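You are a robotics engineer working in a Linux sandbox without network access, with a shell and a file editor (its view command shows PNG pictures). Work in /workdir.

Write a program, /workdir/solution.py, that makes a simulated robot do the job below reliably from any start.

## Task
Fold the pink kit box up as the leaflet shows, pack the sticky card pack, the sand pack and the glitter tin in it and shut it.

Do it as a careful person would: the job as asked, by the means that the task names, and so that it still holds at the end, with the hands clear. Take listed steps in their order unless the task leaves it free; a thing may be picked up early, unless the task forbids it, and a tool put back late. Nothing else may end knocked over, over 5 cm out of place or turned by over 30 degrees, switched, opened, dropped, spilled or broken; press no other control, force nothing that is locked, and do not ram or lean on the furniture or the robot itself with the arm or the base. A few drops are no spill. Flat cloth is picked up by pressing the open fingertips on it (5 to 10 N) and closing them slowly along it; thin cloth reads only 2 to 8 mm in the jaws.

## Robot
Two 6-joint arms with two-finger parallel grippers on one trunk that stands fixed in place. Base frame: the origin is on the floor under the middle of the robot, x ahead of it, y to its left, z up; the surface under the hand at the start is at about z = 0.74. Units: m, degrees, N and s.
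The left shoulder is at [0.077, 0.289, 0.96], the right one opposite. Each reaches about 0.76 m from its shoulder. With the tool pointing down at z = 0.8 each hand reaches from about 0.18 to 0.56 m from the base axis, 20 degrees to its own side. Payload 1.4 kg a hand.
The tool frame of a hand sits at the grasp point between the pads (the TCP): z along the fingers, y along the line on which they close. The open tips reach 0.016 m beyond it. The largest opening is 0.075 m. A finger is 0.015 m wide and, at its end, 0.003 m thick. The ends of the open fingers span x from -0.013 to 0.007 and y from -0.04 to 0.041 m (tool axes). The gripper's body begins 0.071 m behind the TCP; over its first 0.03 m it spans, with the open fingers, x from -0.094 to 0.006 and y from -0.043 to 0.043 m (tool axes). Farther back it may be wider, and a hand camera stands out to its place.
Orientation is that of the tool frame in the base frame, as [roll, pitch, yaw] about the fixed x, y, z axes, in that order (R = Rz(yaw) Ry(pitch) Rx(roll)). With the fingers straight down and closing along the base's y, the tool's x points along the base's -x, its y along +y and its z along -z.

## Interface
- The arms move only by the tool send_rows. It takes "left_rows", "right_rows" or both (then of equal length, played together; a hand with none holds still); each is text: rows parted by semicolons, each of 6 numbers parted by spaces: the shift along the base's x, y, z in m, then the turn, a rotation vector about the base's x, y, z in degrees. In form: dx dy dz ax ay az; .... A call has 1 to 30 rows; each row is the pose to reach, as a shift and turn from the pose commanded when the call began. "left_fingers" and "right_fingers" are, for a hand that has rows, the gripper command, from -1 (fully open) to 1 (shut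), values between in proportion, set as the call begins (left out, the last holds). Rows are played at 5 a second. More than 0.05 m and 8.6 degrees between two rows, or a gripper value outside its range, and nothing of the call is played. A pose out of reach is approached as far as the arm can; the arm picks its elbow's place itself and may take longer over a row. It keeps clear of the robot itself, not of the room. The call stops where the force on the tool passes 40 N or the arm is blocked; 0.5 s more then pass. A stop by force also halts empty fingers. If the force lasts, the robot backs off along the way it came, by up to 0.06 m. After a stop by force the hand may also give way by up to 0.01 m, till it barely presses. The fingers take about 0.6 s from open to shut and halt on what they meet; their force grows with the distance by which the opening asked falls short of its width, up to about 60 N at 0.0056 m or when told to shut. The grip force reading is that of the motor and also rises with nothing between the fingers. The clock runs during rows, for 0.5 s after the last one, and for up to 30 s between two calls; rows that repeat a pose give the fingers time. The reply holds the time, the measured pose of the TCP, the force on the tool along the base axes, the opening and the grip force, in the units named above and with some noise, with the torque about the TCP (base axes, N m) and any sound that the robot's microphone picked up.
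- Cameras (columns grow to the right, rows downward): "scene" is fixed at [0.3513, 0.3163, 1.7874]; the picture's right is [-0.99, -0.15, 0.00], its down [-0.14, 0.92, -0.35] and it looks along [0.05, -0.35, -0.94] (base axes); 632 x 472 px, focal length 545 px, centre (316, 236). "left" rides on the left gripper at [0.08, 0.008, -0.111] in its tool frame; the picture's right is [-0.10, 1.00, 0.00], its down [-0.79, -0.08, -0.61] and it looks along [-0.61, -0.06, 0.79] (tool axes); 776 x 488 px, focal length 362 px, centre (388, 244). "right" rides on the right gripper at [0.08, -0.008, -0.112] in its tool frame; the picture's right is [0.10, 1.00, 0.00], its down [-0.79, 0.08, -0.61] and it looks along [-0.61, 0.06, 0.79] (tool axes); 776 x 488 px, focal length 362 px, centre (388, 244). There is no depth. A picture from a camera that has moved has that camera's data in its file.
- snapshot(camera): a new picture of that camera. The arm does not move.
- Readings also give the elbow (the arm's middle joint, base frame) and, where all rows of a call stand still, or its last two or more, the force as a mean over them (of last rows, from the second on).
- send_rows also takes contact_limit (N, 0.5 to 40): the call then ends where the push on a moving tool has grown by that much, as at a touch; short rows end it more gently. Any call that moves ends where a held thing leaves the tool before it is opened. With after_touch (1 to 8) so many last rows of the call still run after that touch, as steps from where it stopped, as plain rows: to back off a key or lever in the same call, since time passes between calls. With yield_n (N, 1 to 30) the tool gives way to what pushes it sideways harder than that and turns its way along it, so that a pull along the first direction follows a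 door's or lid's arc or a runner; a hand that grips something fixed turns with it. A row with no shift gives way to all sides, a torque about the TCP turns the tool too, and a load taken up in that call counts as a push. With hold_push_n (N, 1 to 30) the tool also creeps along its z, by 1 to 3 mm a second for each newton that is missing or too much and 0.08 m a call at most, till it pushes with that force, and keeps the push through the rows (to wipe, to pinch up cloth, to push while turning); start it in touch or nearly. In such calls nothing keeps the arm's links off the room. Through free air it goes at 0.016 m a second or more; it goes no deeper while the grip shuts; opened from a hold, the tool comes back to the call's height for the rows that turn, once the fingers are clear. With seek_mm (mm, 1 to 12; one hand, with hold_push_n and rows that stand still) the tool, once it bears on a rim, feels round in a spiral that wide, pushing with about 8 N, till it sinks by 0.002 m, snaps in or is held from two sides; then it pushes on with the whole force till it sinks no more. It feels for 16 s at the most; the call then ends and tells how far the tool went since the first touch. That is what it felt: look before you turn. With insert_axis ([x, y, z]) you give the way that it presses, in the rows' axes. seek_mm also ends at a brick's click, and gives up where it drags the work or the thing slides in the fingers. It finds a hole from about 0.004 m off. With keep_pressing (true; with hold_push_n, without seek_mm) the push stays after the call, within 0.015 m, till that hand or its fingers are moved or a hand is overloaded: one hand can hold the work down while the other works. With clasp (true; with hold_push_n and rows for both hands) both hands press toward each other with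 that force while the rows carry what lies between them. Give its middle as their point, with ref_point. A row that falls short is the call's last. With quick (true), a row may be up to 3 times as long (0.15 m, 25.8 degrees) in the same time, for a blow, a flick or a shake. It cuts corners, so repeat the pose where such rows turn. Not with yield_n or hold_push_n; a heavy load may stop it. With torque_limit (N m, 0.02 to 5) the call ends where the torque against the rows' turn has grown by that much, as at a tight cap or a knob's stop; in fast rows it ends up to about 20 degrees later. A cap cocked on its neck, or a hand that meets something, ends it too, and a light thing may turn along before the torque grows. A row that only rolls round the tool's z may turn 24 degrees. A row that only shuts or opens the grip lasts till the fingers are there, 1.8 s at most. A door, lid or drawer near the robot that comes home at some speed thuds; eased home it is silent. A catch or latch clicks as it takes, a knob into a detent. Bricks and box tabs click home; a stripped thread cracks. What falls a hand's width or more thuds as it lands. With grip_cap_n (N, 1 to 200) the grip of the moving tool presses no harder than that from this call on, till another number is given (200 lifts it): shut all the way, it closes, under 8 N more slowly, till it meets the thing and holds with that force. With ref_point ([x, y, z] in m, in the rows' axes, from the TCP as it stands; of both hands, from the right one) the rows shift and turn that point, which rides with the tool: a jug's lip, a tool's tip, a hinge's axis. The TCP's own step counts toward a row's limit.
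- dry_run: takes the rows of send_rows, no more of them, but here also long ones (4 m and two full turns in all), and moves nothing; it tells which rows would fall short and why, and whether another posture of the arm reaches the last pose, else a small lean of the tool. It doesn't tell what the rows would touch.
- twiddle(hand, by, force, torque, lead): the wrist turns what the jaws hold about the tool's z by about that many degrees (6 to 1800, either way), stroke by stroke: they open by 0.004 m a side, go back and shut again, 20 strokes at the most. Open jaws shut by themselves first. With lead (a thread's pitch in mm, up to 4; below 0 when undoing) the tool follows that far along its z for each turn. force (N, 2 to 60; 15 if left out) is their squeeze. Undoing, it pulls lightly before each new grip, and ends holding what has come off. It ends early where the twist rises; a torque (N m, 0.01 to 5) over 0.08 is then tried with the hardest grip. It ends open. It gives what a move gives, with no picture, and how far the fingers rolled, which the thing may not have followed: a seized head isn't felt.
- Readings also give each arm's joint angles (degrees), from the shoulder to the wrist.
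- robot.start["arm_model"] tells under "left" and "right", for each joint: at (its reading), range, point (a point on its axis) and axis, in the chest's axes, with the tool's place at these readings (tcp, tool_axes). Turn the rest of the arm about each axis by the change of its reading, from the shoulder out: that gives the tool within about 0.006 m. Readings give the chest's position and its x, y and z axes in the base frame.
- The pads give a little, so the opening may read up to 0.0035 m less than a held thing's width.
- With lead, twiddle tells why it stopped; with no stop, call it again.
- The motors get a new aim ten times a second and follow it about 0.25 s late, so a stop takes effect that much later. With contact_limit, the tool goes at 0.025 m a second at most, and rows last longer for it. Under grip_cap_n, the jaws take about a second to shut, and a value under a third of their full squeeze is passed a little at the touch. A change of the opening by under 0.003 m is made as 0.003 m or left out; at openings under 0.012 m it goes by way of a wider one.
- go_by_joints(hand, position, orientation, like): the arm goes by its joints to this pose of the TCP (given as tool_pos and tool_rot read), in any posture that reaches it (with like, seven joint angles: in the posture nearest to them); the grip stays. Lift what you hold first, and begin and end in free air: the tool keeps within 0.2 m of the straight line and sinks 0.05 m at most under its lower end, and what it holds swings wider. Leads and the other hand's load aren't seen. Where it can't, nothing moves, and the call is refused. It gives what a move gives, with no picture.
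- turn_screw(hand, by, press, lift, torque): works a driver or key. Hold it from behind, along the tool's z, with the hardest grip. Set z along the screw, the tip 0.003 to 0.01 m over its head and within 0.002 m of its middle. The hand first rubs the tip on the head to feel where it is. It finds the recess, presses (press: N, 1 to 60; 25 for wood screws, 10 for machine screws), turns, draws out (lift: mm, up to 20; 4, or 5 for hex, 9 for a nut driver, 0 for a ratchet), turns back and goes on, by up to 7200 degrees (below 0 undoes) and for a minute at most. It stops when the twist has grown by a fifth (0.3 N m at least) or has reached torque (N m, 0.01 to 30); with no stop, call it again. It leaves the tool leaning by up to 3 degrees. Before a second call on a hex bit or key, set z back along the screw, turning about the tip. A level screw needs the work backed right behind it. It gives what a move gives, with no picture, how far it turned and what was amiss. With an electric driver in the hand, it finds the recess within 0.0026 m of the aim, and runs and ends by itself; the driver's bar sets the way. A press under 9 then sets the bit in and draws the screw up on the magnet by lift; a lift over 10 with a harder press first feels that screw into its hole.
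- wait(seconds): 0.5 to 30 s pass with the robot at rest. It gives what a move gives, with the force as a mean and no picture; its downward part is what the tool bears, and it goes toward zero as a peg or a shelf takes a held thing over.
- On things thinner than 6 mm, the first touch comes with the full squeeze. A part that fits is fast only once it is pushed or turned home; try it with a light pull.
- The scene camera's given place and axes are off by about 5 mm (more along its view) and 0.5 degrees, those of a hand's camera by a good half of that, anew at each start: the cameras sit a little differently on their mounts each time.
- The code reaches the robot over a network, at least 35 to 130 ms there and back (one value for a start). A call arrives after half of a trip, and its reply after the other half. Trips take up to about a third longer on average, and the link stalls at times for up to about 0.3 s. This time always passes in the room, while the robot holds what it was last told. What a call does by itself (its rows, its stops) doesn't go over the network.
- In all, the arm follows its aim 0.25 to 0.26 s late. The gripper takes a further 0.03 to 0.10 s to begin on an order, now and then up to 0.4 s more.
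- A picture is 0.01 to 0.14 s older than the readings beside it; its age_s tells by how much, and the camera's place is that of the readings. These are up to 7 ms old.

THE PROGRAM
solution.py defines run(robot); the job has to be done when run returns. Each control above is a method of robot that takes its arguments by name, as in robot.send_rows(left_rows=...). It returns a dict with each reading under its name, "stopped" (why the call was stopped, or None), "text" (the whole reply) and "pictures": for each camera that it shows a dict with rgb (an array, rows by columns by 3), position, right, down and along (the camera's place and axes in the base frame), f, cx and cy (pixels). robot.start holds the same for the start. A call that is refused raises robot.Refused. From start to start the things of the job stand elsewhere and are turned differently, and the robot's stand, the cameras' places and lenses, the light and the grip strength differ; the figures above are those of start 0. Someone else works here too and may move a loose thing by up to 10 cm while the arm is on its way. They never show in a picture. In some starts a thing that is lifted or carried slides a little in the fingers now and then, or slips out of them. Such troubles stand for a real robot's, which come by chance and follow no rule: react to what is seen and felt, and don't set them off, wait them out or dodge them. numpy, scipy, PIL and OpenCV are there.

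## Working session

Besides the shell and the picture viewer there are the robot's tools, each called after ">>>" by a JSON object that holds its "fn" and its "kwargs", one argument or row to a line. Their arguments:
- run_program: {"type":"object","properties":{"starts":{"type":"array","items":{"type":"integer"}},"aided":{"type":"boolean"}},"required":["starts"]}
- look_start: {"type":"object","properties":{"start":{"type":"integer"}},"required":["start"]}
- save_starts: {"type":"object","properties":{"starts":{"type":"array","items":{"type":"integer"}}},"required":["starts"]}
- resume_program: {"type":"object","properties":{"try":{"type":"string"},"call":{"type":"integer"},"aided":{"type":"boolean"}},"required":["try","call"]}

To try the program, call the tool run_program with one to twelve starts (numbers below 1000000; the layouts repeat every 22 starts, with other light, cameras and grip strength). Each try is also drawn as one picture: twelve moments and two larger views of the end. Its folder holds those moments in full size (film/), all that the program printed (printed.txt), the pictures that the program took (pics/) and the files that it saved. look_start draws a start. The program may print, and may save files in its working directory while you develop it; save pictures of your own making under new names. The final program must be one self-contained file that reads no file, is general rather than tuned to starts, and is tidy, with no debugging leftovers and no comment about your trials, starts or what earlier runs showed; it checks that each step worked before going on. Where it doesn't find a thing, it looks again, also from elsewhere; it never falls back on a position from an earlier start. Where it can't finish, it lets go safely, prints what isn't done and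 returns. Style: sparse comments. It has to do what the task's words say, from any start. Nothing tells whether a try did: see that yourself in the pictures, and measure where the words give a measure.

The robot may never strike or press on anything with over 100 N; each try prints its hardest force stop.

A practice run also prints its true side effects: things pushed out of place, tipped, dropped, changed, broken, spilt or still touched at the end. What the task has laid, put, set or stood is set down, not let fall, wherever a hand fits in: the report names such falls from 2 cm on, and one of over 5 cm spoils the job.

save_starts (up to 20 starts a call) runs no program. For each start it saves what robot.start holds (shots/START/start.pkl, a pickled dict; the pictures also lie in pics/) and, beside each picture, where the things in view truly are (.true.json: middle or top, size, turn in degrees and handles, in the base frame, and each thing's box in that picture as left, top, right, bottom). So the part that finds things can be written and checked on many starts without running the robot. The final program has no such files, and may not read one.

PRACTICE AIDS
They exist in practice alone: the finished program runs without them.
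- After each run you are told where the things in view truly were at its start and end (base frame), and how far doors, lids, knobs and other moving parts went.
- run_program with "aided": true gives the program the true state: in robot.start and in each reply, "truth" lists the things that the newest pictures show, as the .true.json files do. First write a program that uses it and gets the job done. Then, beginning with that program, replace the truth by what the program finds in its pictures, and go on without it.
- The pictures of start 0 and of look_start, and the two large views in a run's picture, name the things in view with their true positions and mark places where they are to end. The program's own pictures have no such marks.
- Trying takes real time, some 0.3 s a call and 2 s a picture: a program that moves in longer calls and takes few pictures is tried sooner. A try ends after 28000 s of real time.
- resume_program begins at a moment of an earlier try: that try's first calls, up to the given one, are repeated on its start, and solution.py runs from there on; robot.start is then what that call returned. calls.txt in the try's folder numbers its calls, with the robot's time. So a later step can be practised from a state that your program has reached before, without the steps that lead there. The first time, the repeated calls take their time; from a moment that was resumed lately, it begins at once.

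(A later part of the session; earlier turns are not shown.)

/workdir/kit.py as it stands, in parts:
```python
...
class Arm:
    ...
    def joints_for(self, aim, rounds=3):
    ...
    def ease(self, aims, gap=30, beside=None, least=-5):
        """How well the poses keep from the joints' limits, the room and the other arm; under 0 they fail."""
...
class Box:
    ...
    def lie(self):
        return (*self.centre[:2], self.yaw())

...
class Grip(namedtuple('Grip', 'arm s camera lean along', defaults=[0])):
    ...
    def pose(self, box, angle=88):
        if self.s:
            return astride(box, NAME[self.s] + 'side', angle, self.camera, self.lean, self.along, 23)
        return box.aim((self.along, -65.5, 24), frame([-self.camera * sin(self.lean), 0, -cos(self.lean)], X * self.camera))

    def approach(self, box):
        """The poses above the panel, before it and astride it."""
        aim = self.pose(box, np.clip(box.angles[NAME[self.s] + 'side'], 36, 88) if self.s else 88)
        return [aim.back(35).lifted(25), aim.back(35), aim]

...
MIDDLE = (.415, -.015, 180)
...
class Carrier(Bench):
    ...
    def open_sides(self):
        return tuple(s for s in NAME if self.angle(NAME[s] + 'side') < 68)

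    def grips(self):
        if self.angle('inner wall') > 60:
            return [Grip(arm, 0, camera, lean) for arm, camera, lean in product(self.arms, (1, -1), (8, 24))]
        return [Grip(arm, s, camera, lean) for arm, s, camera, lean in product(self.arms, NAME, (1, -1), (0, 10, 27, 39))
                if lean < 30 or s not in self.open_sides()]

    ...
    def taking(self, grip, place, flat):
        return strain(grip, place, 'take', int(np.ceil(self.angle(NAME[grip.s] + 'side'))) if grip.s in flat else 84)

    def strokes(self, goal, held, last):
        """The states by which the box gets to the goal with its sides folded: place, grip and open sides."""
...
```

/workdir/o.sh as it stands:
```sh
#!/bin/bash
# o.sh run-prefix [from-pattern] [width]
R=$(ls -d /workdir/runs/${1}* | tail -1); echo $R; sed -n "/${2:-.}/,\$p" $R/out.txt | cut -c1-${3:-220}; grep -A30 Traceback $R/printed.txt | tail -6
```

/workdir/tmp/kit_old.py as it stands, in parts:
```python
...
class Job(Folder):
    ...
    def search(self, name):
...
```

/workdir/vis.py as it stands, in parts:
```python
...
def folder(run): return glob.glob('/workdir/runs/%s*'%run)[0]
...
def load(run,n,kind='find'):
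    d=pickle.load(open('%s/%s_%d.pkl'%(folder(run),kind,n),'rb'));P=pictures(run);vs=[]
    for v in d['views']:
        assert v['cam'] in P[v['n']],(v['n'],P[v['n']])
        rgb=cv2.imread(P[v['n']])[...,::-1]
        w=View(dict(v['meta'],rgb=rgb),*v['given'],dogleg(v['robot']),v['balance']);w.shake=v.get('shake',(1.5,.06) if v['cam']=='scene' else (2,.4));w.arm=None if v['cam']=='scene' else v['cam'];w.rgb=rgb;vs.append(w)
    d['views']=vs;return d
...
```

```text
truly, at the start (base frame, m): pink kit box middle [0.397, -0.122, 0.741], turned 29.0 degrees; sticky card pack middle [0.344, -0.379, 0.748], turned -118.0 degrees; pink kit box inside top [0.397, -0.12, 0.743], turned 29.0 degrees; sand pack middle [0.558, 0.171, 0.749], turned 156.0 degrees; glitter tin middle [0.424, 0.172, 0.749], turned 86.0 degrees; pink kit box left side middle [0.311, -0.17, 0.741], turned to -0.0 degrees (shut 90.0, open 0.0); pink kit box left front ear middle [0.357, -0.253, 0.741], turned to -0.0 degrees (shut 90.0, open 0.0); pink kit box front wall middle [0.442, -0.202, 0.741], turned to -0.0 degrees (shut 90.0, open 0.0); pink kit box wall top middle [0.455, -0.224, 0.741], turned to -0.0 degrees (shut 90.0, open 0.0); pink kit box left back ear middle [0.267, -0.091, 0.741], turned to 0.0 degrees (shut 90.0, open 0.0); pink kit box inner wall middle [0.468, -0.247, 0.741], turned to 0.0 degrees (shut 90.0, open 0.0); pink kit box back wall middle [0.353, -0.042, 0.741], turned to -0.0 degrees (shut 90.0, open 0.0); pink kit box right side middle [0.484, -0.073, 0.741], turned to -0.0 degrees (shut 90.0, open 0.0); pink kit box right front ear middle [0.53, -0.156, 0.741], turned to -0.0 degrees (shut 90.0, open 0.0); pink kit box right back ear middle [0.439, 0.006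, 0.741], turned to 0.0 degrees (shut 90.0, open 0.0); pink kit box left lid wing middle [0.231, -0.008, 0.741], turned to 0.0 degrees (shut 90.0, open 0.0)
truly, at the end (base frame, m): pink kit box middle [0.43, -0.052, 0.742], turned 135.0 degrees; sticky card pack middle [0.379, -0.455, 0.748], turned -117.0 degrees; pink kit box inside top [0.428, -0.053, 0.743], turned 135.0 degrees; sand pack middle [0.378, 0.386, 0.749], turned 156.0 degrees; glitter tin middle [0.487, 0.386, 0.749], turned 85.0 degrees; pink kit box left lid wing middle [0.363, -0.243, 0.742], turned to 0.5 degrees (shut 90.0, open 0.0); pink kit box lid flap middle [0.245, -0.235, 0.742], turned to 0.0 degrees (shut 90.0, open 0.0); pink kit box lid middle [0.303, -0.178, 0.742], turned to -0.0 degrees (shut 90.0, open 0.0); pink kit box left back ear middle [0.431, -0.183, 0.755], turned to -0.0 degrees (shut 90.0, open 0.0); pink kit box back wall middle [0.364, -0.117, 0.742], turned to -0.0 degrees (shut 90.0, open 0.0); pink kit box right lid wing middle [0.238, -0.116, 0.742], turned to 1.4 degrees (shut 90.0, open 0.0); pink kit box right back ear middle [0.306, -0.056, 0.763], turned to -12.8 degrees (shut 90.0, open 0.0); pink kit box right front ear middle [0.436, 0.074, 0.763], turned to -12.6 degrees (shut 90.0, open 0.0); pink kit box left side middle [0.496, -0.119, 0.756], turned to 38.1 degrees (shut 90.0, open 0.0); pink kit box right side middle [0.374, 0.004, 0.764], turned to 84.9 degrees (shut 90.0, open 0.0); pink kit box inner wall middle [0.531, 0.049, 0.743], turned to -0.0 degrees (shut 90.0, open 0.0)
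truly, parts that move: pink kit box left side turns from 90 (shut) to 0 (open) degrees: -0 at the start, -0 to 48.5 on the way, 38.1 at the end; pink kit box left front ear turns from 90 (shut) to 0 (open) degrees: -0 at the start, -0 to -0 on the way, -0 at the end; pink kit box front wall turns from 90 (shut) to 0 (open) degrees: -0 at the start, -0 to 2.5 on the way, 0.9 at the end; pink kit box wall top turns from 90 (shut) to 0 (open) degrees: -0 at the start, -0 to 0.1 on the way, 0.1 at the end; pink kit box left back ear turns from 90 (shut) to 0 (open) degrees: 0 at the start, 0 to 0 on the way, -0 at the end; pink kit box inner wall turns from 90 (shut) to 0 (open) degrees: 0 at the start, 0 to 0 on the way, -0 at the end; pink kit box back wall turns from 90 (shut) to 0 (open) degrees: -0 at the start, -0.8 to 10.2 on the way, -0 at the end; pink kit box right side turns from 90 (shut) to 0 (open) degrees: -0 at the start, -0 to 149.4 on the way, 84.9 at the end
Trouble: a pose is out of the right hand's reach
Trouble: a pose is out of the right hand's reach

start 69: the program ran to its end; ended at 1066 s after 725 calls; force stops 0; side effects: none; picture: runs/095_start69/film.png
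truly, at the start (base frame, m): pink kit box middle [0.337, -0.063, 0.741], turned -117.0 degrees; sticky card pack middle [0.31, -0.341, 0.748], turned -173.0 degrees; pink kit box inside top [0.339, -0.063, 0.743], turned -117.0 degrees; sand pack middle [0.358, 0.359, 0.749], turned 105.0 degrees; glitter tin middle [0.582, 0.167, 0.749], turned 111.0 degrees; pink kit box right side middle [0.292, -0.151, 0.741], turned to -0.0 degrees (shut 90.0, open 0.0); pink kit box right back ear middle [0.373, -0.192, 0.741], turned to 0.0 degrees (shut 90.0, open 0.0); pink kit box back wall middle [0.419, -0.105, 0.741], turned to -0.0 degrees (shut 90.0, open 0.0); pink kit box front wall middle [0.256, -0.02, 0.741], turned to -0.0 degrees (shut 90.0, open 0.0); pink kit box right front ear middle [0.208, -0.107, 0.741], turned to -0.0 degrees (shut 90.0, open 0.0); pink kit box wall top middle [0.233, -0.009, 0.741], turned to -0.0 degrees (shut 90.0, open 0.0); pink kit box left front ear middle [0.299, 0.069, 0.741], turned to -0.0 degrees (shut 90.0, open 0.0); pink kit box left side middle [0.383, 0.026, 0.741], turned to -0.0 degrees (shut 90.0, open 0.0); pink kit box inner wall middle [0.21, 0.003, 0.741], turned to 0.0 degrees (shut 90.0, open 0.0); pink kit box left back ear middle [0.464, -0.016, 0.741], turned to 0.0 degrees (shut 90.0, open 0.0); pink kit box right lid wing middle [0.458, -0.225, 0.741], turned to 0.0 degrees (shut 90.0, open 0.0)
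truly, at the end (base frame, m): pink kit box middle [0.418, 0.0, 0.741], turned -179.0 degrees; pink kit box inside top [0.419, -0.001, 0.743], turned -179.0 degrees; pink kit box wall top middle [0.417, 0.066, 0.787], turned to 79.9 degrees (shut 90.0, open 0.0); pink kit box back wall middle [0.42, -0.07, 0.764], turned to 87.3 degrees (shut 90.0, open 0.0); pink kit box front wall middle [0.417, 0.07, 0.764], turned to 89.4 degrees (shut 90.0, open 0.0); pink kit box inner wall middle [0.417, 0.062, 0.765], turned to 99.0 degrees (shut 90.0, open 0.0); pink kit box lid flap middle [0.417, 0.058, 0.766], turned to 85.8 degrees (shut 90.0, open 0.0); pink kit box right lid wing middle [0.346, -0.006, 0.768], turned to 87.5 degrees (shut 90.0, open 0.0); pink kit box lid middle [0.419, -0.007, 0.785], turned to 93.8 degrees (shut 90.0, open 0.0); pink kit box right side middle [0.342, -0.001, 0.764], turned to 89.3 degrees (shut 90.0, open 0.0); pink kit box left side middle [0.495, 0.002, 0.764], turned to 89.3 degrees (shut 90.0, open 0.0)
truly, parts that move: pink kit box right side turns from 90 (shut) to 0 (open) degrees: -0 at the start, -0 to 149.2 on the way, 89.3 at the end; pink kit box right back ear turns from 90 (shut) to 0 (open) degrees: 0 at the start, -30.5 to 162.6 on the way, 89.4 at the end; pink kit box back wall turns from 90 (shut) to 0 (open) degrees: -0 at the start, -0.9 to 90.6 on the way, 87.3 at the end; pink kit box front wall turns from 90 (shut) to 0 (open) degrees: -0 at the start, -0.1 to 90.7 on the way, 89.4 at the end; pink kit box right front ear turns from 90 (shut) to 0 (open) degrees: -0 at the start, -29.9 to 158.8 on the way, 89.6 at the end; pink kit box wall top turns from 90 (shut) to 0 (open) degrees: -0 at the start,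 -0 to 95 on the way, 79.9 at the end; pink kit box left front ear turns from 90 (shut) to 0 (open) degrees: -0 at the start, -33.6 to 157.8 on the way, 89.6 at the end; pink kit box left side turns from 90 (shut) to 0 (open) degrees: -0 at the start, -0 to 150 on the way, 89.3 at the end

start 76: the program ran to its end; ended at 1027 s after 748 calls; force stops 0; side effects: none; picture: runs/095_start76/film.png
truly, at the start (base frame, m): pink kit box middle [0.395, -0.048, 0.741], turned 69.0 degrees; sticky card pack middle [0.284, -0.226, 0.748], turned 124.0 degrees; pink kit box inside top [0.393, -0.048, 0.743], turned 69.0 degrees; sand pack middle [0.308, 0.267, 0.749], turned -37.0 degrees; glitter tin middle [0.645, 0.271, 0.749], turned -159.0 degrees; pink kit box right back ear middle [0.346, 0.077, 0.741], turned to 0.0 degrees (shut 90.0, open 0.0); pink kit box left back ear middle [0.274, -0.107, 0.741], turned to 0.0 degrees (shut 90.0, open 0.0); pink kit box left side middle [0.359, -0.141, 0.741], turned to -0.0 degrees (shut 90.0, open 0.0); pink kit box right lid wing middle [0.259, 0.1, 0.741], turned to 0.0 degrees (shut 90.0, open 0.0); pink kit box right side middle [0.431, 0.044, 0.741], turned to -0.0 degrees (shut 90.0, open 0.0); pink kit box back wall middle [0.31, -0.015, 0.741], turned to -0.0 degrees (shut 90.0, open 0.0); pink kit box left lid wing middle [0.194, -0.065, 0.741], turned to 0.0 degrees (shut 90.0, open 0.0); pink kit box left front ear middle [0.447, -0.175, 0.741], turned to -0.0 degrees (shut 90.0, open 0.0); pink kit box lid middle [0.229, 0.017, 0.741], turned to -0.0 degrees (shut 90.0, open 0.0); pink kit box front wall middle [0.481, -0.082, 0.741], turned to -0.0 degrees (shut 90.0, open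 0.0); pink kit box wall top middle [0.505, -0.091, 0.741], turned to -0.0 degrees (shut 90.0, open 0.0)
truly, at the end (base frame, m): pink kit box inside top [0.408, 0.0, 0.743], turned -180.0 degrees; pink kit box wall top middle [0.408, 0.067, 0.787], turned to 80.7 degrees (shut 90.0, open 0.0); pink kit box front wall middle [0.408, 0.071, 0.764], turned to 89.4 degrees (shut 90.0, open 0.0); pink kit box back wall middle [0.408, -0.068, 0.764], turned to 89.9 degrees (shut 90.0, open 0.0); pink kit box inner wall middle [0.408, 0.064, 0.765], turned to 98.3 degrees (shut 90.0, open 0.0); pink kit box lid middle [0.408, -0.004, 0.784], turned to 92.2 degrees (shut 90.0, open 0.0); pink kit box right lid wing middle [0.335, -0.002, 0.767], turned to 87.6 degrees (shut 90.0, open 0.0); pink kit box right side middle [0.331, 0.001, 0.764], turned to 89.3 degrees (shut 90.0, open 0.0); pink kit box left side middle [0.485, 0.002, 0.764], turned to 89.4 degrees (shut 90.0, open 0.0)
truly, parts that move: pink kit box right back ear turns from 90 (shut) to 0 (open) degrees: 0 at the start, -28.8 to 161.6 on the way, 89.5 at the end; pink kit box left back ear turns from 90 (shut) to 0 (open) degrees: 0 at the start, -34.5 to 162.3 on the way, 91.4 at the end; pink kit box left side turns from 90 (shut) to 0 (open) degrees: -0 at the start, -0 to 150.1 on the way, 89.4 at the end; pink kit box right lid wing turns from 90 (shut) to 0 (open) degrees: 0 at the start, 0 to 154.1 on the way, 87.6 at the end; pink kit box right side turns from 90 (shut) to 0 (open) degrees: -0 at the start, -0 to 148.7 on the way, 89.3 at the end; pink kit box back wall turns from 90 (shut) to 0 (open) degrees: -0 at the start, -1 to 90.6 on the way, 89.9 at the end; pink kit box left lid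 wing turns from 90 (shut) to 0 (open) degrees: 0 at the start, 0 to 154.6 on the way, 87.8 at the end; pink kit box left front ear turns from 90 (shut) to 0 (open) degrees: -0 at the start, -33.9 to 162.6 on the way, 89.6 at the end

start 77: the program ran to its end; ended at 1072 s after 754 calls; force stops 0; side effects: none; picture: runs/095_start77/film.png
truly, at the start (base frame, m): pink kit box middle [0.396, -0.165, 0.741], turned 69.0 degrees; sticky card pack middle [0.274, -0.375, 0.748], turned 80.0 degrees; pink kit box inside top [0.394, -0.164, 0.743], turned 69.0 degrees; sand pack middle [0.57, 0.288, 0.749], turned -148.0 degrees; glitter tin middle [0.389, 0.078, 0.749], turned -154.0 degrees; pink kit box back wall middle [0.31, -0.132, 0.741], turned to -0.0 degrees (shut 90.0, open 0.0); pink kit box left back ear middle [0.276, -0.225, 0.741], turned to 0.0 degrees (shut 90.0, open 0.0); pink kit box lid middle [0.229, -0.101, 0.741], turned to -0.0 degrees (shut 90.0, open 0.0); pink kit box left lid wing middle [0.195, -0.183, 0.741], turned to 0.0 degrees (shut 90.0, open 0.0); pink kit box left side middle [0.361, -0.257, 0.741], turned to -0.0 degrees (shut 90.0, open 0.0); pink kit box right back ear middle [0.346, -0.04, 0.741], turned to 0.0 degrees (shut 90.0, open 0.0); pink kit box right lid wing middle [0.258, -0.017, 0.741], turned to 0.0 degrees (shut 90.0, open 0.0); pink kit box lid flap middle [0.153, -0.072, 0.741], turned to -0.0 degrees (shut 90.0, open 0.0); pink kit box right side middle [0.431, -0.072, 0.741], turned to -0.0 degrees (shut 90.0, open 0.0); pink kit box front wall middle [0.482, -0.197, 0.741], turned to -0.0 degrees (shut 90.0, open 0.0); pink kit box left front ear middle [0.449, -0.291,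 0.741], turned to -0.0 degrees (shut 90.0, open 0.0)
truly, at the end (base frame, m): pink kit box inside top [0.409, -0.011, 0.743], turned -177.0 degrees; pink kit box wall top middle [0.406, 0.056, 0.787], turned to 79.3 degrees (shut 90.0, open 0.0); pink kit box back wall middle [0.413, -0.078, 0.764], turned to 90.2 degrees (shut 90.0, open 0.0); pink kit box front wall middle [0.406, 0.06, 0.764], turned to 89.5 degrees (shut 90.0, open 0.0); pink kit box inner wall middle [0.406, 0.053, 0.766], turned to 99.6 degrees (shut 90.0, open 0.0); pink kit box right lid wing middle [0.337, -0.016, 0.767], turned to 87.6 degrees (shut 90.0, open 0.0); pink kit box lid middle [0.41, -0.014, 0.784], turned to 91.8 degrees (shut 90.0, open 0.0); pink kit box right side middle [0.333, -0.013, 0.764], turned to 89.4 degrees (shut 90.0, open 0.0); pink kit box left side middle [0.486, -0.006, 0.764], turned to 89.4 degrees (shut 90.0, open 0.0)
truly, parts that move: pink kit box back wall turns from 90 (shut) to 0 (open) degrees: -0 at the start, -0.8 to 90.6 on the way, 90.2 at the end; pink kit box left back ear turns from 90 (shut) to 0 (open) degrees: 0 at the start, -32.9 to 162.6 on the way, 91.5 at the end; pink kit box lid turns from 90 (shut) to 0 (open) degrees: -0 at the start, -2.8 to 91.8 on the way, 91.8 at the end; pink kit box left lid wing turns from 90 (shut) to 0 (open) degrees: 0 at the start, 0 to 154.1 on the way, 87.6 at the end; pink kit box left side turns from 90 (shut) to 0 (open) degrees: -0 at the start, -0 to 149.8 on the way, 89.4 at the end; pink kit box right back ear turns from 90 (shut) to 0 (open) degrees: 0 at the start, -31.6 to 162.4 on the way, 91.2 at the end; pink kit box right lid wing turns from 90 (shut) to 0 (open) degrees: 0 at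 the start, 0 to 154.2 on the way, 87.6 at the end; pink kit box lid flap turns from 90 (shut) to 0 (open) degrees: -0 at the start, -13.5 to 122.1 on the way, 88.4 at the end

start 87: the program ran to its end; ended at 988 s after 711 calls; force stops 0; side effects: none; picture: runs/095_start87/film.png
truly, at the start (base frame, m): pink kit box middle [0.31, -0.125, 0.741], turned -78.0 degrees; sticky card pack middle [0.353, -0.371, 0.748], turned -47.0 degrees; pink kit box inside top [0.312, -0.124, 0.743], turned -78.0 degrees; sand pack middle [0.407, 0.087, 0.749], turned 9.0 degrees; glitter tin middle [0.265, 0.144, 0.749], turned 59.0 degrees; pink kit box left side middle [0.29, -0.028, 0.741], turned to 0.0 degrees (shut 90.0, open 0.0); pink kit box left front ear middle [0.198, -0.047, 0.741], turned to -0.0 degrees (shut 90.0, open 0.0); pink kit box left back ear middle [0.38, -0.01, 0.741], turned to 0.0 degrees (shut 90.0, open 0.0); pink kit box right side middle [0.33, -0.222, 0.741], turned to -0.0 degrees (shut 90.0, open 0.0); pink kit box right front ear middle [0.238, -0.241, 0.741], turned to -0.0 degrees (shut 90.0, open 0.0); pink kit box right back ear middle [0.419, -0.203, 0.741], turned to 0.0 degrees (shut 90.0, open 0.0); pink kit box front wall middle [0.22, -0.143, 0.741], turned to -0.0 degrees (shut 90.0, open 0.0); pink kit box wall top middle [0.195, -0.148, 0.741], turned to -0.0 degrees (shut 90.0, open 0.0); pink kit box back wall middle [0.4, -0.106, 0.741], turned to -0.0 degrees (shut 90.0, open 0.0); pink kit box left lid wing middle [0.47, -0.001, 0.741], turned to 0.0 degrees (shut 90.0, open 0.0); pink kit box inner wall middle [0.17, -0.154, 0.741], turned to -0.0 degrees (shut 90.0, open 0.0)
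truly, at the end (base frame, m): pink kit box inside top [0.417, -0.001, 0.743], turned -177.0 degrees; pink kit box wall top middle [0.414, 0.067, 0.787], turned to 80.2 degrees (shut 90.0, open 0.0); pink kit box back wall middle [0.42, -0.068, 0.764], turned to 88.9 degrees (shut 90.0, open 0.0); pink kit box front wall middle [0.414, 0.07, 0.764], turned to 89.4 degrees (shut 90.0, open 0.0); pink kit box inner wall middle [0.414, 0.063, 0.765], turned to 98.8 degrees (shut 90.0, open 0.0); pink kit box right lid wing middle [0.345, -0.006, 0.769], turned to 87.5 degrees (shut 90.0, open 0.0); pink kit box lid middle [0.417, -0.005, 0.786], turned to 91.9 degrees (shut 90.0, open 0.0); pink kit box right side middle [0.34, -0.002, 0.764], turned to 89.2 degrees (shut 90.0, open 0.0); pink kit box left side middle [0.494, 0.005, 0.764], turned to 89.2 degrees (shut 90.0, open 0.0)
truly, parts that move: pink kit box left side turns from 90 (shut) to 0 (open) degrees: 0 at the start, 0 to 149.8 on the way, 89.2 at the end; pink kit box left front ear turns from 90 (shut) to 0 (open) degrees: -0 at the start, -32.6 to 156.5 on the way, 89.6 at the end; pink kit box left back ear turns from 90 (shut) to 0 (open) degrees: 0 at the start, -33.2 to 161.2 on the way, 89.5 at the end; pink kit box right side turns from 90 (shut) to 0 (open) degrees: -0 at the start, -0 to 149.3 on the way, 89.2 at the end; pink kit box right front ear turns from 90 (shut) to 0 (open) degrees: -0 at the start, -30.5 to 155.9 on the way, 89.6 at the end; pink kit box right back ear turns from 90 (shut) to 0 (open) degrees: 0 at the start, -31.1 to 161.5 on the way, 89.5 at the end; pink kit box front wall turns from 90 (shut) to 0 (open) degrees: -0 at the start, -0 to 90.6 on the way, 89.4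 at the end; pink kit box wall top turns from 90 (shut) to 0 (open) degrees: -0 at the start, -0 to 93.7 on the way, 80.2 at the end

start 66: the program ran to its end; ended at 1051 s after 728 calls; force stops 0; side effects: none; picture: runs/095_start66/film.png
truly, at the start (base frame, m): pink kit box middle [0.51, -0.084, 0.741], turned -17.0 degrees; sticky card pack middle [0.283, -0.243, 0.748], turned 75.0 degrees; pink kit box inside top [0.51, -0.083, 0.743], turned -17.0 degrees; sand pack middle [0.356, 0.245, 0.749], turned -153.0 degrees; glitter tin middle [0.323, 0.147, 0.749], turned -90.0 degrees; pink kit box left front ear middle [0.387, -0.145, 0.741], turned to -0.0 degrees (shut 90.0, open 0.0); pink kit box left side middle [0.415, -0.055, 0.741], turned to -0.0 degrees (shut 90.0, open 0.0); pink kit box front wall middle [0.482, -0.172, 0.741], turned to -0.0 degrees (shut 90.0, open 0.0); pink kit box wall top middle [0.475, -0.197, 0.741], turned to -0.0 degrees (shut 90.0, open 0.0); pink kit box inner wall middle [0.467, -0.221, 0.741], turned to 0.0 degrees (shut 90.0, open 0.0); pink kit box left back ear middle [0.443, 0.032, 0.741], turned to 0.0 degrees (shut 90.0, open 0.0); pink kit box left lid wing middle [0.479, 0.115, 0.741], turned to 0.0 degrees (shut 90.0, open 0.0); pink kit box back wall middle [0.537, 0.003, 0.741], turned to -0.0 degrees (shut 90.0, open 0.0); pink kit box right front ear middle [0.576, -0.204, 0.741], turned to -0.0 degrees (shut 90.0, open 0.0); pink kit box right side middle [0.604, -0.114, 0.741], turned to -0.0 degrees (shut 90.0, open 0.0); pink kit box lid middle [0.563, 0.086, 0.741], turned to 0.0 degrees (shut 90.0, open 0.0)
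truly, at the end (base frame, m): pink kit box inside top [0.416, -0.005, 0.743], turned -179.0 degrees; pink kit box wall top middle [0.414, 0.063, 0.787], turned to 78.6 degrees (shut 90.0, open 0.0); pink kit box right back ear middle [0.366, -0.07, 0.764], turned to 89.4 degrees (shut 90.0, open 0.0); pink kit box back wall middle [0.418, -0.073, 0.764], turned to 87.3 degrees (shut 90.0, open 0.0); pink kit box front wall middle [0.414, 0.066, 0.764], turned to 89.5 degrees (shut 90.0, open 0.0); pink kit box inner wall middle [0.415, 0.059, 0.766], turned to 100.3 degrees (shut 90.0, open 0.0); pink kit box lid flap middle [0.415, 0.054, 0.766], turned to 85.8 degrees (shut 90.0, open 0.0); pink kit box right lid wing middle [0.343, -0.01, 0.768], turned to 87.5 degrees (shut 90.0, open 0.0); pink kit box lid middle [0.416, -0.01, 0.785], turned to 93.9 degrees (shut 90.0, open 0.0); pink kit box right side middle [0.339, -0.005, 0.764], turned to 89.4 degrees (shut 90.0, open 0.0); pink kit box left side middle [0.493, -0.001, 0.764], turned to 89.4 degrees (shut 90.0, open 0.0)
truly, parts that move: pink kit box left front ear turns from 90 (shut) to 0 (open) degrees: -0 at the start, -31.4 to 158.7 on the way, 89.6 at the end; pink kit box left side turns from 90 (shut) to 0 (open) degrees: -0 at the start, -0 to 149.5 on the way, 89.4 at the end; pink kit box front wall turns from 90 (shut) to 0 (open) degrees: -0 at the start, -0 to 90.6 on the way, 89.5 at the end; pink kit box wall top turns from 90 (shut) to 0 (open) degrees: -0 at the start, -0 to 95.7 on the way, 78.6 at the end; pink kit box inner wall turns from 90 (shut) to 0 (open) degrees: 0 at the start, 0 to 110.2 on the way, 100.3 at the end; pink kit box left back ear turns from 90 (shut) to 0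 (open) degrees: 0 at the start, -32 to 161.5 on the way, 91 at the end; pink kit box left lid wing turns from 90 (shut) to 0 (open) degrees: 0 at the start, 0 to 154.7 on the way, 87.8 at the end; pink kit box back wall turns from 90 (shut) to 0 (open) degrees: -0 at the start, -0.9 to 90.6 on the way, 87.3 at the end

start 70: the program ran to its end; ended at 1099 s after 759 calls; force stops 0; side effects: none; picture: runs/095_start70/film.png
truly, at the start (base frame, m): pink kit box middle [0.506, -0.074, 0.741], turned -25.0 degrees; sticky card pack middle [0.385, -0.335, 0.748], turned 134.0 degrees; pink kit box inside top [0.507, -0.073, 0.743], turned -25.0 degrees; sand pack middle [0.619, 0.318, 0.749], turned 172.0 degrees; glitter tin middle [0.529, 0.271, 0.749], turned -115.0 degrees; pink kit box left front ear middle [0.376, -0.117, 0.741], turned to -0.0 degrees (shut 90.0, open 0.0); pink kit box left side middle [0.417, -0.032, 0.741], turned to -0.0 degrees (shut 90.0, open 0.0); pink kit box front wall middle [0.467, -0.157, 0.741], turned to -0.0 degrees (shut 90.0, open 0.0); pink kit box wall top middle [0.456, -0.18, 0.741], turned to -0.0 degrees (shut 90.0, open 0.0); pink kit box inner wall middle [0.445, -0.203, 0.741], turned to 0.0 degrees (shut 90.0, open 0.0); pink kit box left back ear middle [0.456, 0.051, 0.741], turned to 0.0 degrees (shut 90.0, open 0.0); pink kit box back wall middle [0.546, 0.009, 0.741], turned to -0.0 degrees (shut 90.0, open 0.0); pink kit box right front ear middle [0.555, -0.202, 0.741], turned to -0.0 degrees (shut 90.0, open 0.0); pink kit box right side middle [0.596, -0.117, 0.741], turned to -0.0 degrees (shut 90.0, open 0.0); pink kit box left lid wing middle [0.504, 0.127, 0.741],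 turned to 0.0 degrees (shut 90.0, open 0.0); pink kit box right back ear middle [0.635, -0.034, 0.741], turned to 0.0 degrees (shut 90.0, open 0.0)
truly, at the end (base frame, m): pink kit box inside top [0.42, -0.014, 0.743], turned -180.0 degrees; pink kit box wall top middle [0.42, 0.054, 0.787], turned to 83.0 degrees (shut 90.0, open 0.0); pink kit box back wall middle [0.42, -0.081, 0.764], turned to 90.1 degrees (shut 90.0, open 0.0); pink kit box front wall middle [0.42, 0.057, 0.764], turned to 89.4 degrees (shut 90.0, open 0.0); pink kit box inner wall middle [0.42, 0.05, 0.765], turned to 96.0 degrees (shut 90.0, open 0.0); pink kit box right lid wing middle [0.347, -0.015, 0.767], turned to 87.6 degrees (shut 90.0, open 0.0); pink kit box lid middle [0.42, -0.017, 0.784], turned to 91.8 degrees (shut 90.0, open 0.0); pink kit box right side middle [0.343, -0.012, 0.764], turned to 89.3 degrees (shut 90.0, open 0.0); pink kit box left side middle [0.496, -0.012, 0.764], turned to 89.3 degrees (shut 90.0, open 0.0)
truly, parts that move: pink kit box left front ear turns from 90 (shut) to 0 (open) degrees: -0 at the start, -29.6 to 157.7 on the way, 89.6 at the end; pink kit box left side turns from 90 (shut) to 0 (open) degrees: -0 at the start, -0 to 149.1 on the way, 89.3 at the end; pink kit box front wall turns from 90 (shut) to 0 (open) degrees: -0 at the start, -0 to 90.7 on the way, 89.4 at the end; pink kit box wall top turns from 90 (shut) to 0 (open) degrees: -0 at the start, -0.1 to 96.2 on the way, 83 at the end; pink kit box inner wall turns from 90 (shut) to 0 (open) degrees: 0 at the start, 0 to 106.7 on the way, 96 at the end; pink kit box left back ear turns from 90 (shut) to 0 (open) degrees: 0 at the start, -30.2 to 158.3 on the way, 90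 at the end; pink kit box back wall turns from 90 (shut) to 0 (open) degrees: -0 at the start, -0.8 to 90.6 on the way, 90.1 at the end; pink kit box right front ear turns from 90 (shut) to 0 (open) degrees: -0 at the start, -30.3 to 158.8 on the way, 89.6 at the end
Trouble: the sand pack has been moved

start 72: the program ran to its end; ended at 1037 s after 714 calls; force stops 0; side effects: none; picture: runs/095_start72/film.png
truly, at the start (base frame, m): pink kit box middle [0.474, -0.116, 0.741], turned -41.0 degrees; sticky card pack middle [0.48, -0.355, 0.748], turned 121.0 degrees; pink kit box inside top [0.475, -0.115, 0.743], turned -41.0 degrees; sand pack middle [0.592, 0.297, 0.749], turned -63.0 degrees; glitter tin middle [0.394, 0.239, 0.749], turned 86.0 degrees; pink kit box left back ear middle [0.459, 0.018, 0.741], turned to 0.0 degrees (shut 90.0, open 0.0); pink kit box left side middle [0.399, -0.051, 0.741], turned to -0.0 degrees (shut 90.0, open 0.0); pink kit box left front ear middle [0.338, -0.123, 0.741], turned to -0.0 degrees (shut 90.0, open 0.0); pink kit box left lid wing middle [0.525, 0.079, 0.741], turned to 0.0 degrees (shut 90.0, open 0.0); pink kit box inner wall middle [0.381, -0.224, 0.741], turned to 0.0 degrees (shut 90.0, open 0.0); pink kit box wall top middle [0.397, -0.205, 0.741], turned to -0.0 degrees (shut 90.0, open 0.0); pink kit box back wall middle [0.534, -0.046, 0.741], turned to -0.0 degrees (shut 90.0, open 0.0); pink kit box front wall middle [0.414, -0.185, 0.741], turned to -0.0 degrees (shut 90.0, open 0.0); pink kit box lid middle [0.591, 0.019, 0.741], turned to 0.0 degrees (shut 90.0, open 0.0); pink kit box lid flap middle [0.644, 0.081, 0.741], turned to 0.0 degrees (shut 90.0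, open 0.0); pink kit box right front ear middle [0.488, -0.252, 0.741], turned to -0.0 degrees (shut 90.0, open 0.0)
truly, at the end (base frame, m): pink kit box inside top [0.423, -0.001, 0.743], turned -179.0 degrees; pink kit box wall top middle [0.422, 0.067, 0.787], turned to 80.1 degrees (shut 90.0, open 0.0); pink kit box front wall middle [0.421, 0.07, 0.764], turned to 89.4 degrees (shut 90.0, open 0.0); pink kit box back wall middle [0.425, -0.068, 0.764], turned to 90.1 degrees (shut 90.0, open 0.0); pink kit box inner wall middle [0.422, 0.063, 0.765], turned to 98.9 degrees (shut 90.0, open 0.0); pink kit box right lid wing middle [0.351, -0.004, 0.768], turned to 87.5 degrees (shut 90.0, open 0.0); pink kit box lid middle [0.423, -0.004, 0.785], turned to 91.2 degrees (shut 90.0, open 0.0); pink kit box right side middle [0.346, -0.001, 0.764], turned to 89.2 degrees (shut 90.0, open 0.0); pink kit box left side middle [0.5, 0.003, 0.764], turned to 89.2 degrees (shut 90.0, open 0.0)
truly, parts that move: pink kit box left back ear turns from 90 (shut) to 0 (open) degrees: 0 at the start, -30.3 to 161 on the way, 91.2 at the end; pink kit box left side turns from 90 (shut) to 0 (open) degrees: -0 at the start, -0 to 149.1 on the way, 89.2 at the end; pink kit box left front ear turns from 90 (shut) to 0 (open) degrees: -0 at the start, -29.7 to 154.3 on the way, 89.6 at the end; pink kit box left lid wing turns from 90 (shut) to 0 (open) degrees: 0 at the start, 0 to 154.2 on the way, 87.5 at the end; pink kit box inner wall turns from 90 (shut) to 0 (open) degrees: 0 at the start, 0 to 107 on the way, 98.9 at the end; pink kit box wall top turns from 90 (shut) to 0 (open) degrees: -0 at the start, -0 to 95.7 on the way, 80.1 at the end; pink kit box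 back wall turns from 90 (shut) to 0 (open) degrees: -0 at the start, -0.9 to 90.6 on the way, 90.1 at the end; pink kit box front wall turns from 90 (shut) to 0 (open) degrees: -0 at the start, -1 to 90.7 on the way, 89.4 at the end

start 83: the program ran to its end; ended at 1009 s after 716 calls; force stops 0; side effects: none; picture: runs/095_start83/film.png
truly, at the start (base frame, m): pink kit box middle [0.483, -0.165, 0.741], turned -11.0 degrees; sticky card pack middle [0.376, -0.447, 0.748], turned -148.0 degrees; pink kit box inside top [0.483, -0.163, 0.743], turned -11.0 degrees; sand pack middle [0.451, 0.235, 0.749], turned -87.0 degrees; glitter tin middle [0.524, 0.25, 0.749], turned -32.0 degrees; pink kit box left side middle [0.386, -0.145, 0.741], turned to -0.0 degrees (shut 90.0, open 0.0); pink kit box left front ear middle [0.367, -0.238, 0.741], turned to -0.0 degrees (shut 90.0, open 0.0); pink kit box left back ear middle [0.404, -0.056, 0.741], turned to 0.0 degrees (shut 90.0, open 0.0); pink kit box left lid wing middle [0.432, 0.03, 0.741], turned to 0.0 degrees (shut 90.0, open 0.0); pink kit box front wall middle [0.465, -0.255, 0.741], turned to -0.0 degrees (shut 90.0, open 0.0); pink kit box wall top middle [0.46, -0.28, 0.741], turned to -0.0 degrees (shut 90.0, open 0.0); pink kit box back wall middle [0.501, -0.075, 0.741], turned to -0.0 degrees (shut 90.0, open 0.0); pink kit box inner wall middle [0.455, -0.305, 0.741], turned to 0.0 degrees (shut 90.0, open 0.0); pink kit box lid middle [0.518, 0.01, 0.741], turned to 0.0 degrees (shut 90.0, open 0.0); pink kit box lid flap middle [0.534, 0.09, 0.741], turned to 0.0 degrees (shut 90.0, open 0.0); pink kit box right side middle [0.58, -0.184, 0.741], turned to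 -0.0 degrees (shut 90.0, open 0.0)
truly, at the end (base frame, m): pink kit box inside top [0.416, -0.003, 0.743], turned -178.0 degrees; pink kit box wall top middle [0.414, 0.065, 0.787], turned to 78.5 degrees (shut 90.0, open 0.0); pink kit box front wall middle [0.414, 0.068, 0.764], turned to 89.5 degrees (shut 90.0, open 0.0); pink kit box inner wall middle [0.414, 0.061, 0.766], turned to 100.4 degrees (shut 90.0, open 0.0); pink kit box back wall middle [0.418, -0.07, 0.764], turned to 89.7 degrees (shut 90.0, open 0.0); pink kit box right lid wing middle [0.343, -0.006, 0.769], turned to 87.5 degrees (shut 90.0, open 0.0); pink kit box lid middle [0.416, -0.006, 0.786], turned to 91.0 degrees (shut 90.0, open 0.0); pink kit box right side middle [0.339, -0.003, 0.764], turned to 89.2 degrees (shut 90.0, open 0.0); pink kit box left side middle [0.493, 0.001, 0.764], turned to 89.1 degrees (shut 90.0, open 0.0)
truly, parts that move: pink kit box left side turns from 90 (shut) to 0 (open) degrees: -0 at the start, -0 to 149.5 on the way, 89.1 at the end; pink kit box left front ear turns from 90 (shut) to 0 (open) degrees: -0 at the start, -31.4 to 156.8 on the way, 89.6 at the end; pink kit box left back ear turns from 90 (shut) to 0 (open) degrees: 0 at the start, -32 to 158.3 on the way, 89.5 at the end; pink kit box left lid wing turns from 90 (shut) to 0 (open) degrees: 0 at the start, 0 to 154.5 on the way, 87.6 at the end; pink kit box front wall turns from 90 (shut) to 0 (open) degrees: -0 at the start, -0.3 to 90.7 on the way, 89.5 at the end; pink kit box wall top turns from 90 (shut) to 0 (open) degrees: -0 at the start, -0 to 92.1 on the way, 78.5 at the end; pink kit box back wall turns from 90 (shut) to 0 (open) degrees: -0 at the start, -0.9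 to 90.6 on the way, 89.7 at the end; pink kit box inner wall turns from 90 (shut) to 0 (open) degrees: 0 at the start, 0 to 107.8 on the way, 100.4 at the end
```

```bash
cd /workdir; python3 sm.py 095 | python3 -c "
import sys,re
for l in sys.stdin:
    if l.startswith('##'): print(l.strip());continue
    parts=[p for p in l.split(' | ') if re.search(r'!!!|STOP|SHORT|APART|\[|LEFT|halted|thud|press_tabs',p)]
    print('  ',' | '.join(p.strip()[:170] for p in parts))
"
```

```text
## 095_start61
   
   #381 roll_in:1781>fold_front STOP row 2 (left hand): the held thing left the tool
   #383 roll_in:1781>fold_front STOP row 2 (left hand): the held thing left the tool (click click) | LEFT []
## 095_start64
   [#12 learn scene False 0.00] [#17 learn scene False 0.00] [#22 learn scene False 0.00] [#27 learn scene False 0.00] [#32 learn scene False 0.00] [#35 learn scene False 0.
   #405 roll_in:1781>fold_front STOP row 2 (left hand): the held thing left the tool
   #407 roll_in:1781>fold_front STOP row 1 (left hand): the held thing left the tool (click click)
   !!! FAILED  the sticky card pack has been moved pack:2171>transfer:2100
   
   #634 transfer:2111>pack STOP row 26 (right hand): the held thing left the tool
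   !!! FAILED  stop pack:2171>transfer:2111>move:369>play:449
   #715 shut l=89 bw=87 lf=103>91 lbe=89 [#752 slr err -2 0 0 wt+10] | #753 press_lid l=93 lf=87 [#755 l err -1 0 1 wt+10 iw-10] [#766 slr err -1 -1 0 wt+10 iw-10] | LEFT []
## 095_start66
   
   #398 roll_in:1781>fold_front STOP row 2 (left hand): the held thing left the tool (click click) | #677 shut bw=88 l=90 lf=114>91 [#714 slr err -2 1 0 wt+10 iw-10] | #715 press_lid l=94 lf=86 [#717 l err -2 -1 0 wt+10 iw-10] [#728 slr err -2 0 1 wt+10 iw-10] | LEFT []
## 095_start69
   
   #397 roll_in:1781>fold_front STOP row 2 (left hand): the held thing left the tool (click click) | LEFT []
## 095_start70
   
   !!! FAILED  the sand pack has been moved clear_table:2154>park:2134>transfer:2100
   
   #431 roll_in:1781>fold_front STOP row 2 (left hand): the held thing left the tool
   #433 roll_in:1781>fold_front STOP row 2 (left hand): the held thing left the tool (click click) | LEFT []
## 095_start72
   
   #394 roll_in:1781>fold_front STOP row 2 (left hand): the held thing left the tool (click click) | #665 shut bw=88 l=90 lf=108>90 [#700 slr err -2 0 -0 l-11] | LEFT []
## 095_start73
   #214 sides rs=149>85 rfe=-12 rbe=-13 [#216 r err -8 0 -2 ]
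   #394 roll_in:1781>fold_front STOP row 2 (left hand): the held thing left the tool (click click) | LEFT []
## 095_start76
   
   #386 roll_in:1781>fold_front STOP row 2 (left hand): the held thing left the tool (click click) | LEFT []
## 095_start77
   [#23 learn left False 0.85]
   #398 roll_in:1781>fold_front STOP row 2 (left hand): the held thing left the tool
   #400 roll_in:1781>fold_front STOP row 2 (left hand): the held thing left the tool (click click) | #705 shut bw=88 l=90 lf=116>90 [#720 l err -4 8 -0 ] [#740 slr err -3 2 -0 wt+10 iw-10] | #741 press_lid  [#743 l err 1 1 -0 wt+10 iw-10] [#754 slr err -2 2 0 wt+10 iw-10] | LEFT []
## 095_start79
   #263 sides  [#265 r err -3 -12 -0 ]
   !!! FAILED  a pose is out of the right hand's reach fold_sides:1709>stroke:1602>take:1582>move:368>rows_to:354>solve:317
   #270 sides  [#272 r err -2 -9 -0 ]
   !!! FAILED  a pose is out of the right hand's reach fold_sides:1709>stroke:1602>take:1582>move:368>rows_to:354>solve:317
   halted
## 095_start83
   
   #388 roll_in:1781>fold_front STOP row 2 (left hand): the held thing left the tool
   #390 roll_in:1781>fold_front STOP row 2 (left hand): the held thing left the tool (click click) | #666 shut bw=88 l=90 lf=114>90 [#702 slr err -3 1 -0 wt+10 iw-10] | #703 press_lid  [#705 l err 0 1 -0 wt+10 iw-10] [#716 slr err -3 1 -0 wt+10 iw-10] | LEFT []
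## 095_start87
   
   #388 roll_in:1781>fold_front STOP row 2 (left hand): the held thing left the tool
   #390 roll_in:1781>fold_front STOP row 2 (left hand): the held thing left the tool
   #393 roll_in:1781>fold_front STOP row 1 (left hand): the held thing left the tool (click click) | LEFT []
```

```bash
cd /workdir; ./o.sh 095_start79 "fold_sides" 200 | tail -75
```

```text
/workdir/runs/095_start79
=== #162 fold_sides  t=244 real=228 [395 -120 29]
#164 look l 0.99 moved[-2 0] -0.4 err[-2 1] -0  
#172 look rl 0.97 moved[0 1] 0.6 err[-2 1] 0  
#178 drag:1507>fold_sides L e[-3 -4 1] F[0 1 -4] g0.0 R e[-9 -6 3] F[6 1 -14] g0.0 BOX=[450 -51 742 66 0]
#184 look slr 0.93 moved[15 -1] 4.8 err[-1 0] -1  
=== #185 fold_sides  t=283 real=285 [447 -51 65]
#187 look l 0.94 moved[-1 3] -0.4 err[-2 3] -1  
#195 look rl 0.95 moved[2 -1] 0.8 err[0 2] -0  
#204 lever:1682>fold_sides L e[-2 2 0] F[-2 0 -15] g0.0 R e[-2 2 0] F[8 -1 -2] g75.0 BOX=[454 -45 773 66 24] ls=5 fw=2 bw=7 rs=24 rlw=2
#206 lever:1685>fold_sides L e[-1 2 -1] F[0 1 -15] g0.0 R e[0 1 0] F[0 0 0] g74.7 BOX=[451 -51 748 66 5] ls=1 bw=1 rs=5
#210 lever:1692>fold_sides R e[2 -4 3] F[2 1 0] g75.0 BOX=[456 -40 783 66 33] ls=4 bw=9 rs=32
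#211 lever:1694>fold_sides R e[2 -3 2] F[0 1 3] g2.0 BOX=[457 -38 786 66 35] ls=10 rs=35
#214 lever:1698>fold_sides L e[-2 -3 1] F[0 1 0] g0.0 BOX=[458 -35 793 66 33] bw=3 rs=20 l=2
#216 lever:1702>fold_sides R e[-5 2 -3] F[3 0 0] g2.0 BOX=[446 -54 743 66 1] ls=48 bw=-1 rs=17 l=0
#217 release:1334>lever R e[-2 0 0] F[2 0 -1] g2.0 BOX=[447 -51 744 66 2]
#218 grip:384>release R e[-2 0 -1] F[3 0 -3] g30.0 ls=39
#223 look slr 0.95 moved[-2 0] 0.4 err[-1 -1] 0  
=== #224 fold_sides  t=347 real=378 [445 -51 66]
#226 look l 0.87 moved[0 3] -0.2 err[-1 2] -0  
#230 scoop:1569>take L e[-1 4 0] F[0 -2 0] g26.0 BOX=[447 -54 742 66 0]
#231 scoop:1570>take L e[-2 2 4] F[0 -1 -2] g2.0 BOX=[446 -57 742 66 0] rs=34
#233 scoop:1573>take L e[1 -1 2] F[0 0 0] g2.0 BOX=[453 -55 741 67 0] rs=48
#235 grip:384>release L e[1 -2 3] F[-2 -1 -2] g30.0 rs=44
#238 look l 0.90 moved[0 -10] 0.5 err[1 -2] -1  
#244 take:1586>stroke L e[-8 -2 3] F[2 1 0] g2.0 BOX=[448 -62 742 65 0] rs=85
#245 carry:1557>stroke L e[-1 1 -3] F[1 1 3] g2.0 BOX=[429 -50 746 61 3]
#248 carry:1560>stroke L e[-1 1 2] F[0 -1 -1] g2.0 BOX=[427 -49 742 60 0] rs=87
#249 overfold:1589>stroke L e[-3 -5 5] F[1 2 -4] g3.5 BOX=[432 -51 741 59 0] fw=0 rs=144 rfe=-10 rbe=-10
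#250 overfold:1590>stroke rs=149 rfe=-31 rbe=-31
#251 overfold:1591>stroke L e[7 -2 4] F[-2 -1 -3] g2.0 BOX=[437 -41 741 61 0] rs=89 rfe=-13 rbe=-13
#252 carry:1557>stroke L e[-3 -2 0] F[1 0 1] g2.0 BOX=[431 -55 747 134 4] rs=84
#253 settle:381>carry L e[0 -2 1] F[0 1 -2] g2.0 BOX=[431 -51 747 136 4]
#255 carry:1560>stroke L e[2 -1 4] F[-1 0 -6] g2.0 BOX=[429 -51 742 135 0] rs=88
#257 grip:384>release L e[2 -2 5] F[-1 0 -7] g26.0 rs=85
#262 look slr 0.99 moved[2 3] 0.1 err[0 0] 0  
=== #263 fold_sides  t=414 real=474 [427 -50 135]
#265 look r 0.84 moved[-3 -13] -0.6 err[-3 -12] -0  
!!! FAILED  a pose is out of the right hand's reach fold_sides:1709>stroke:1602>take:1582>move:368>rows_to:354>solve:317
#269 look slr 0.98 moved[4 13] 0.4 err[1 0] -0  
=== #270 fold_sides  t=423 real=483 [426 -50 135]
#272 look r 0.93 moved[-3 -9] -0.1 err[-2 -9] -0  
!!! FAILED  a pose is out of the right hand's reach fold_sides:1709>stroke:1602>take:1582>move:368>rows_to:354>solve:317
#275 let_go:1349 R e[-9 -11 -6] F[3 7 2] g52.0 q[3 68 43 76 34 -41] miss[ 0.   0.3 -0.2 -3.8 -0.3 -0. ]
#279 look slr 0.98 moved[2 9] 0.1 err[1 1] -0  
=== #280 fold_sides  t=435 real=495 [426 -50 135]
#282 look l 0.92 moved[-2 2] -0.4 err[-2 3] -0  
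#288 take:1586>stroke L e[-4 -1 0] F[1 0 1] g2.0 BOX=[432 -54 742 135 1]
#289 release:1334>stroke L e[0 -1 0] F[0 0 -1] g2.0 rs=88
#290 grip:384>release L e[-1 -1 0] F[0 1 -2] g26.0 rs=85
#295 look slr 0.99 moved[0 -2] -0.0 err[0 1] -0  
=== #296 fold_sides  t=461 real=519 [427 -52 135]
halted
END t=461 real=519 calls=296 ls=38 lfe=-0 fw=1 wt=0 lbe=-0 iw=-0 bw=-0 rs=85 rfe=-13 rbe=-13 llw=0 l=-0 lf=0 rlw=1
```

```bash
cd /workdir; python3 - <<'X'
from vis import *
for n in (265,272,282):
    d=load('095_start79',n);print(n,d['views'][0].arm,pickle.load(open(folder('095_start79')+'/find_%d.pkl'%n,'rb'))['views'][0]['q'])
j,_=pickle.load(open(folder('095_start79')+'/state_263.pkl','rb'))
for a in j.arms: print(a.hand,a.error)
p=j.strokes(MIDDLE,None,None);g=p[1][1];print(g.arm.hand,g[1:],j.taking(g,j.box.lie(),j.open_sides()))
for aim in g.approach(j.box)+[g.pose(j.box)]: print(g.arm.joints_for(aim),g.arm.ease([aim]))
print([(g.arm.hand[0],g.s,g.camera,g.lean,round(v,1)) for g in j.grips() if (v:=j.taking(g,j.box.lie(),j.open_sides()))<np.inf])
X
python3 vis.py 095_start79 265 1.2
```

```text
265 right [  3.3  71.3  45.8  71.8  34.9 -41.1]
272 right [  3.2  71.1  46.9  71.6  34.6 -41.1]
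282 left [36.6 37.8 86.4 52.7 88.3 82. ]
left [ 0.2  0.7  0.2 -0.9  0.2 -1.1 -2.4 -1.9 -0.4  0.  -1.1 -1.2 -1.5 -0.8  0.   0.3  0.1  0.4  0.5  0.  -2.1 -1.6 -1.   0.1  0.2 -0. ]
right [-0.5  0.6 -0.2  5.4 -0.7  3.9 19.2 -0.9 -5.4 -0.3 -0.9 -2.2 -1.4 -0.4  0.   0.2  0.1  0.5  0.5 -0.   0.6  1.  -2.   0.2 -0.1  0.1]
right (-1, 1, 27, 0) 0.0
[  3.3  71.9  44.9  72.8  34.2 -40.6] 11.575498178831578
[  3.3  74.5  45.5  69.6  34.2 -40.6] 11.996488075315362
[  6.7  72.9  52.9  58.6  33.4 -34.5] 19.356135348232996
[ 23.7  37.4 103.3   8.8  78.7 -22.5] 51.97354138721465
[('l', 1, 1, 0, 0.0), ('l', 1, 1, 10, 0.0), ('l', 1, 1, 27, 0.0), ('l', 1, 1, 39, np.float64(0.8)), ('l', 1, -1, 0, 0.0), ('l', 1, -1, 10, 0.0), ('l', 1, -1, 27, 0.0), ('l', 1, -1, 39, np.float64(0.9)), ('r', -1, 1, 27, 0.0), ('r', 1, 1, 0, 0.0), ('r', 1, 1, 10, 0.0)]
0.84 [ -2.6 -12.2] -0.5 
```

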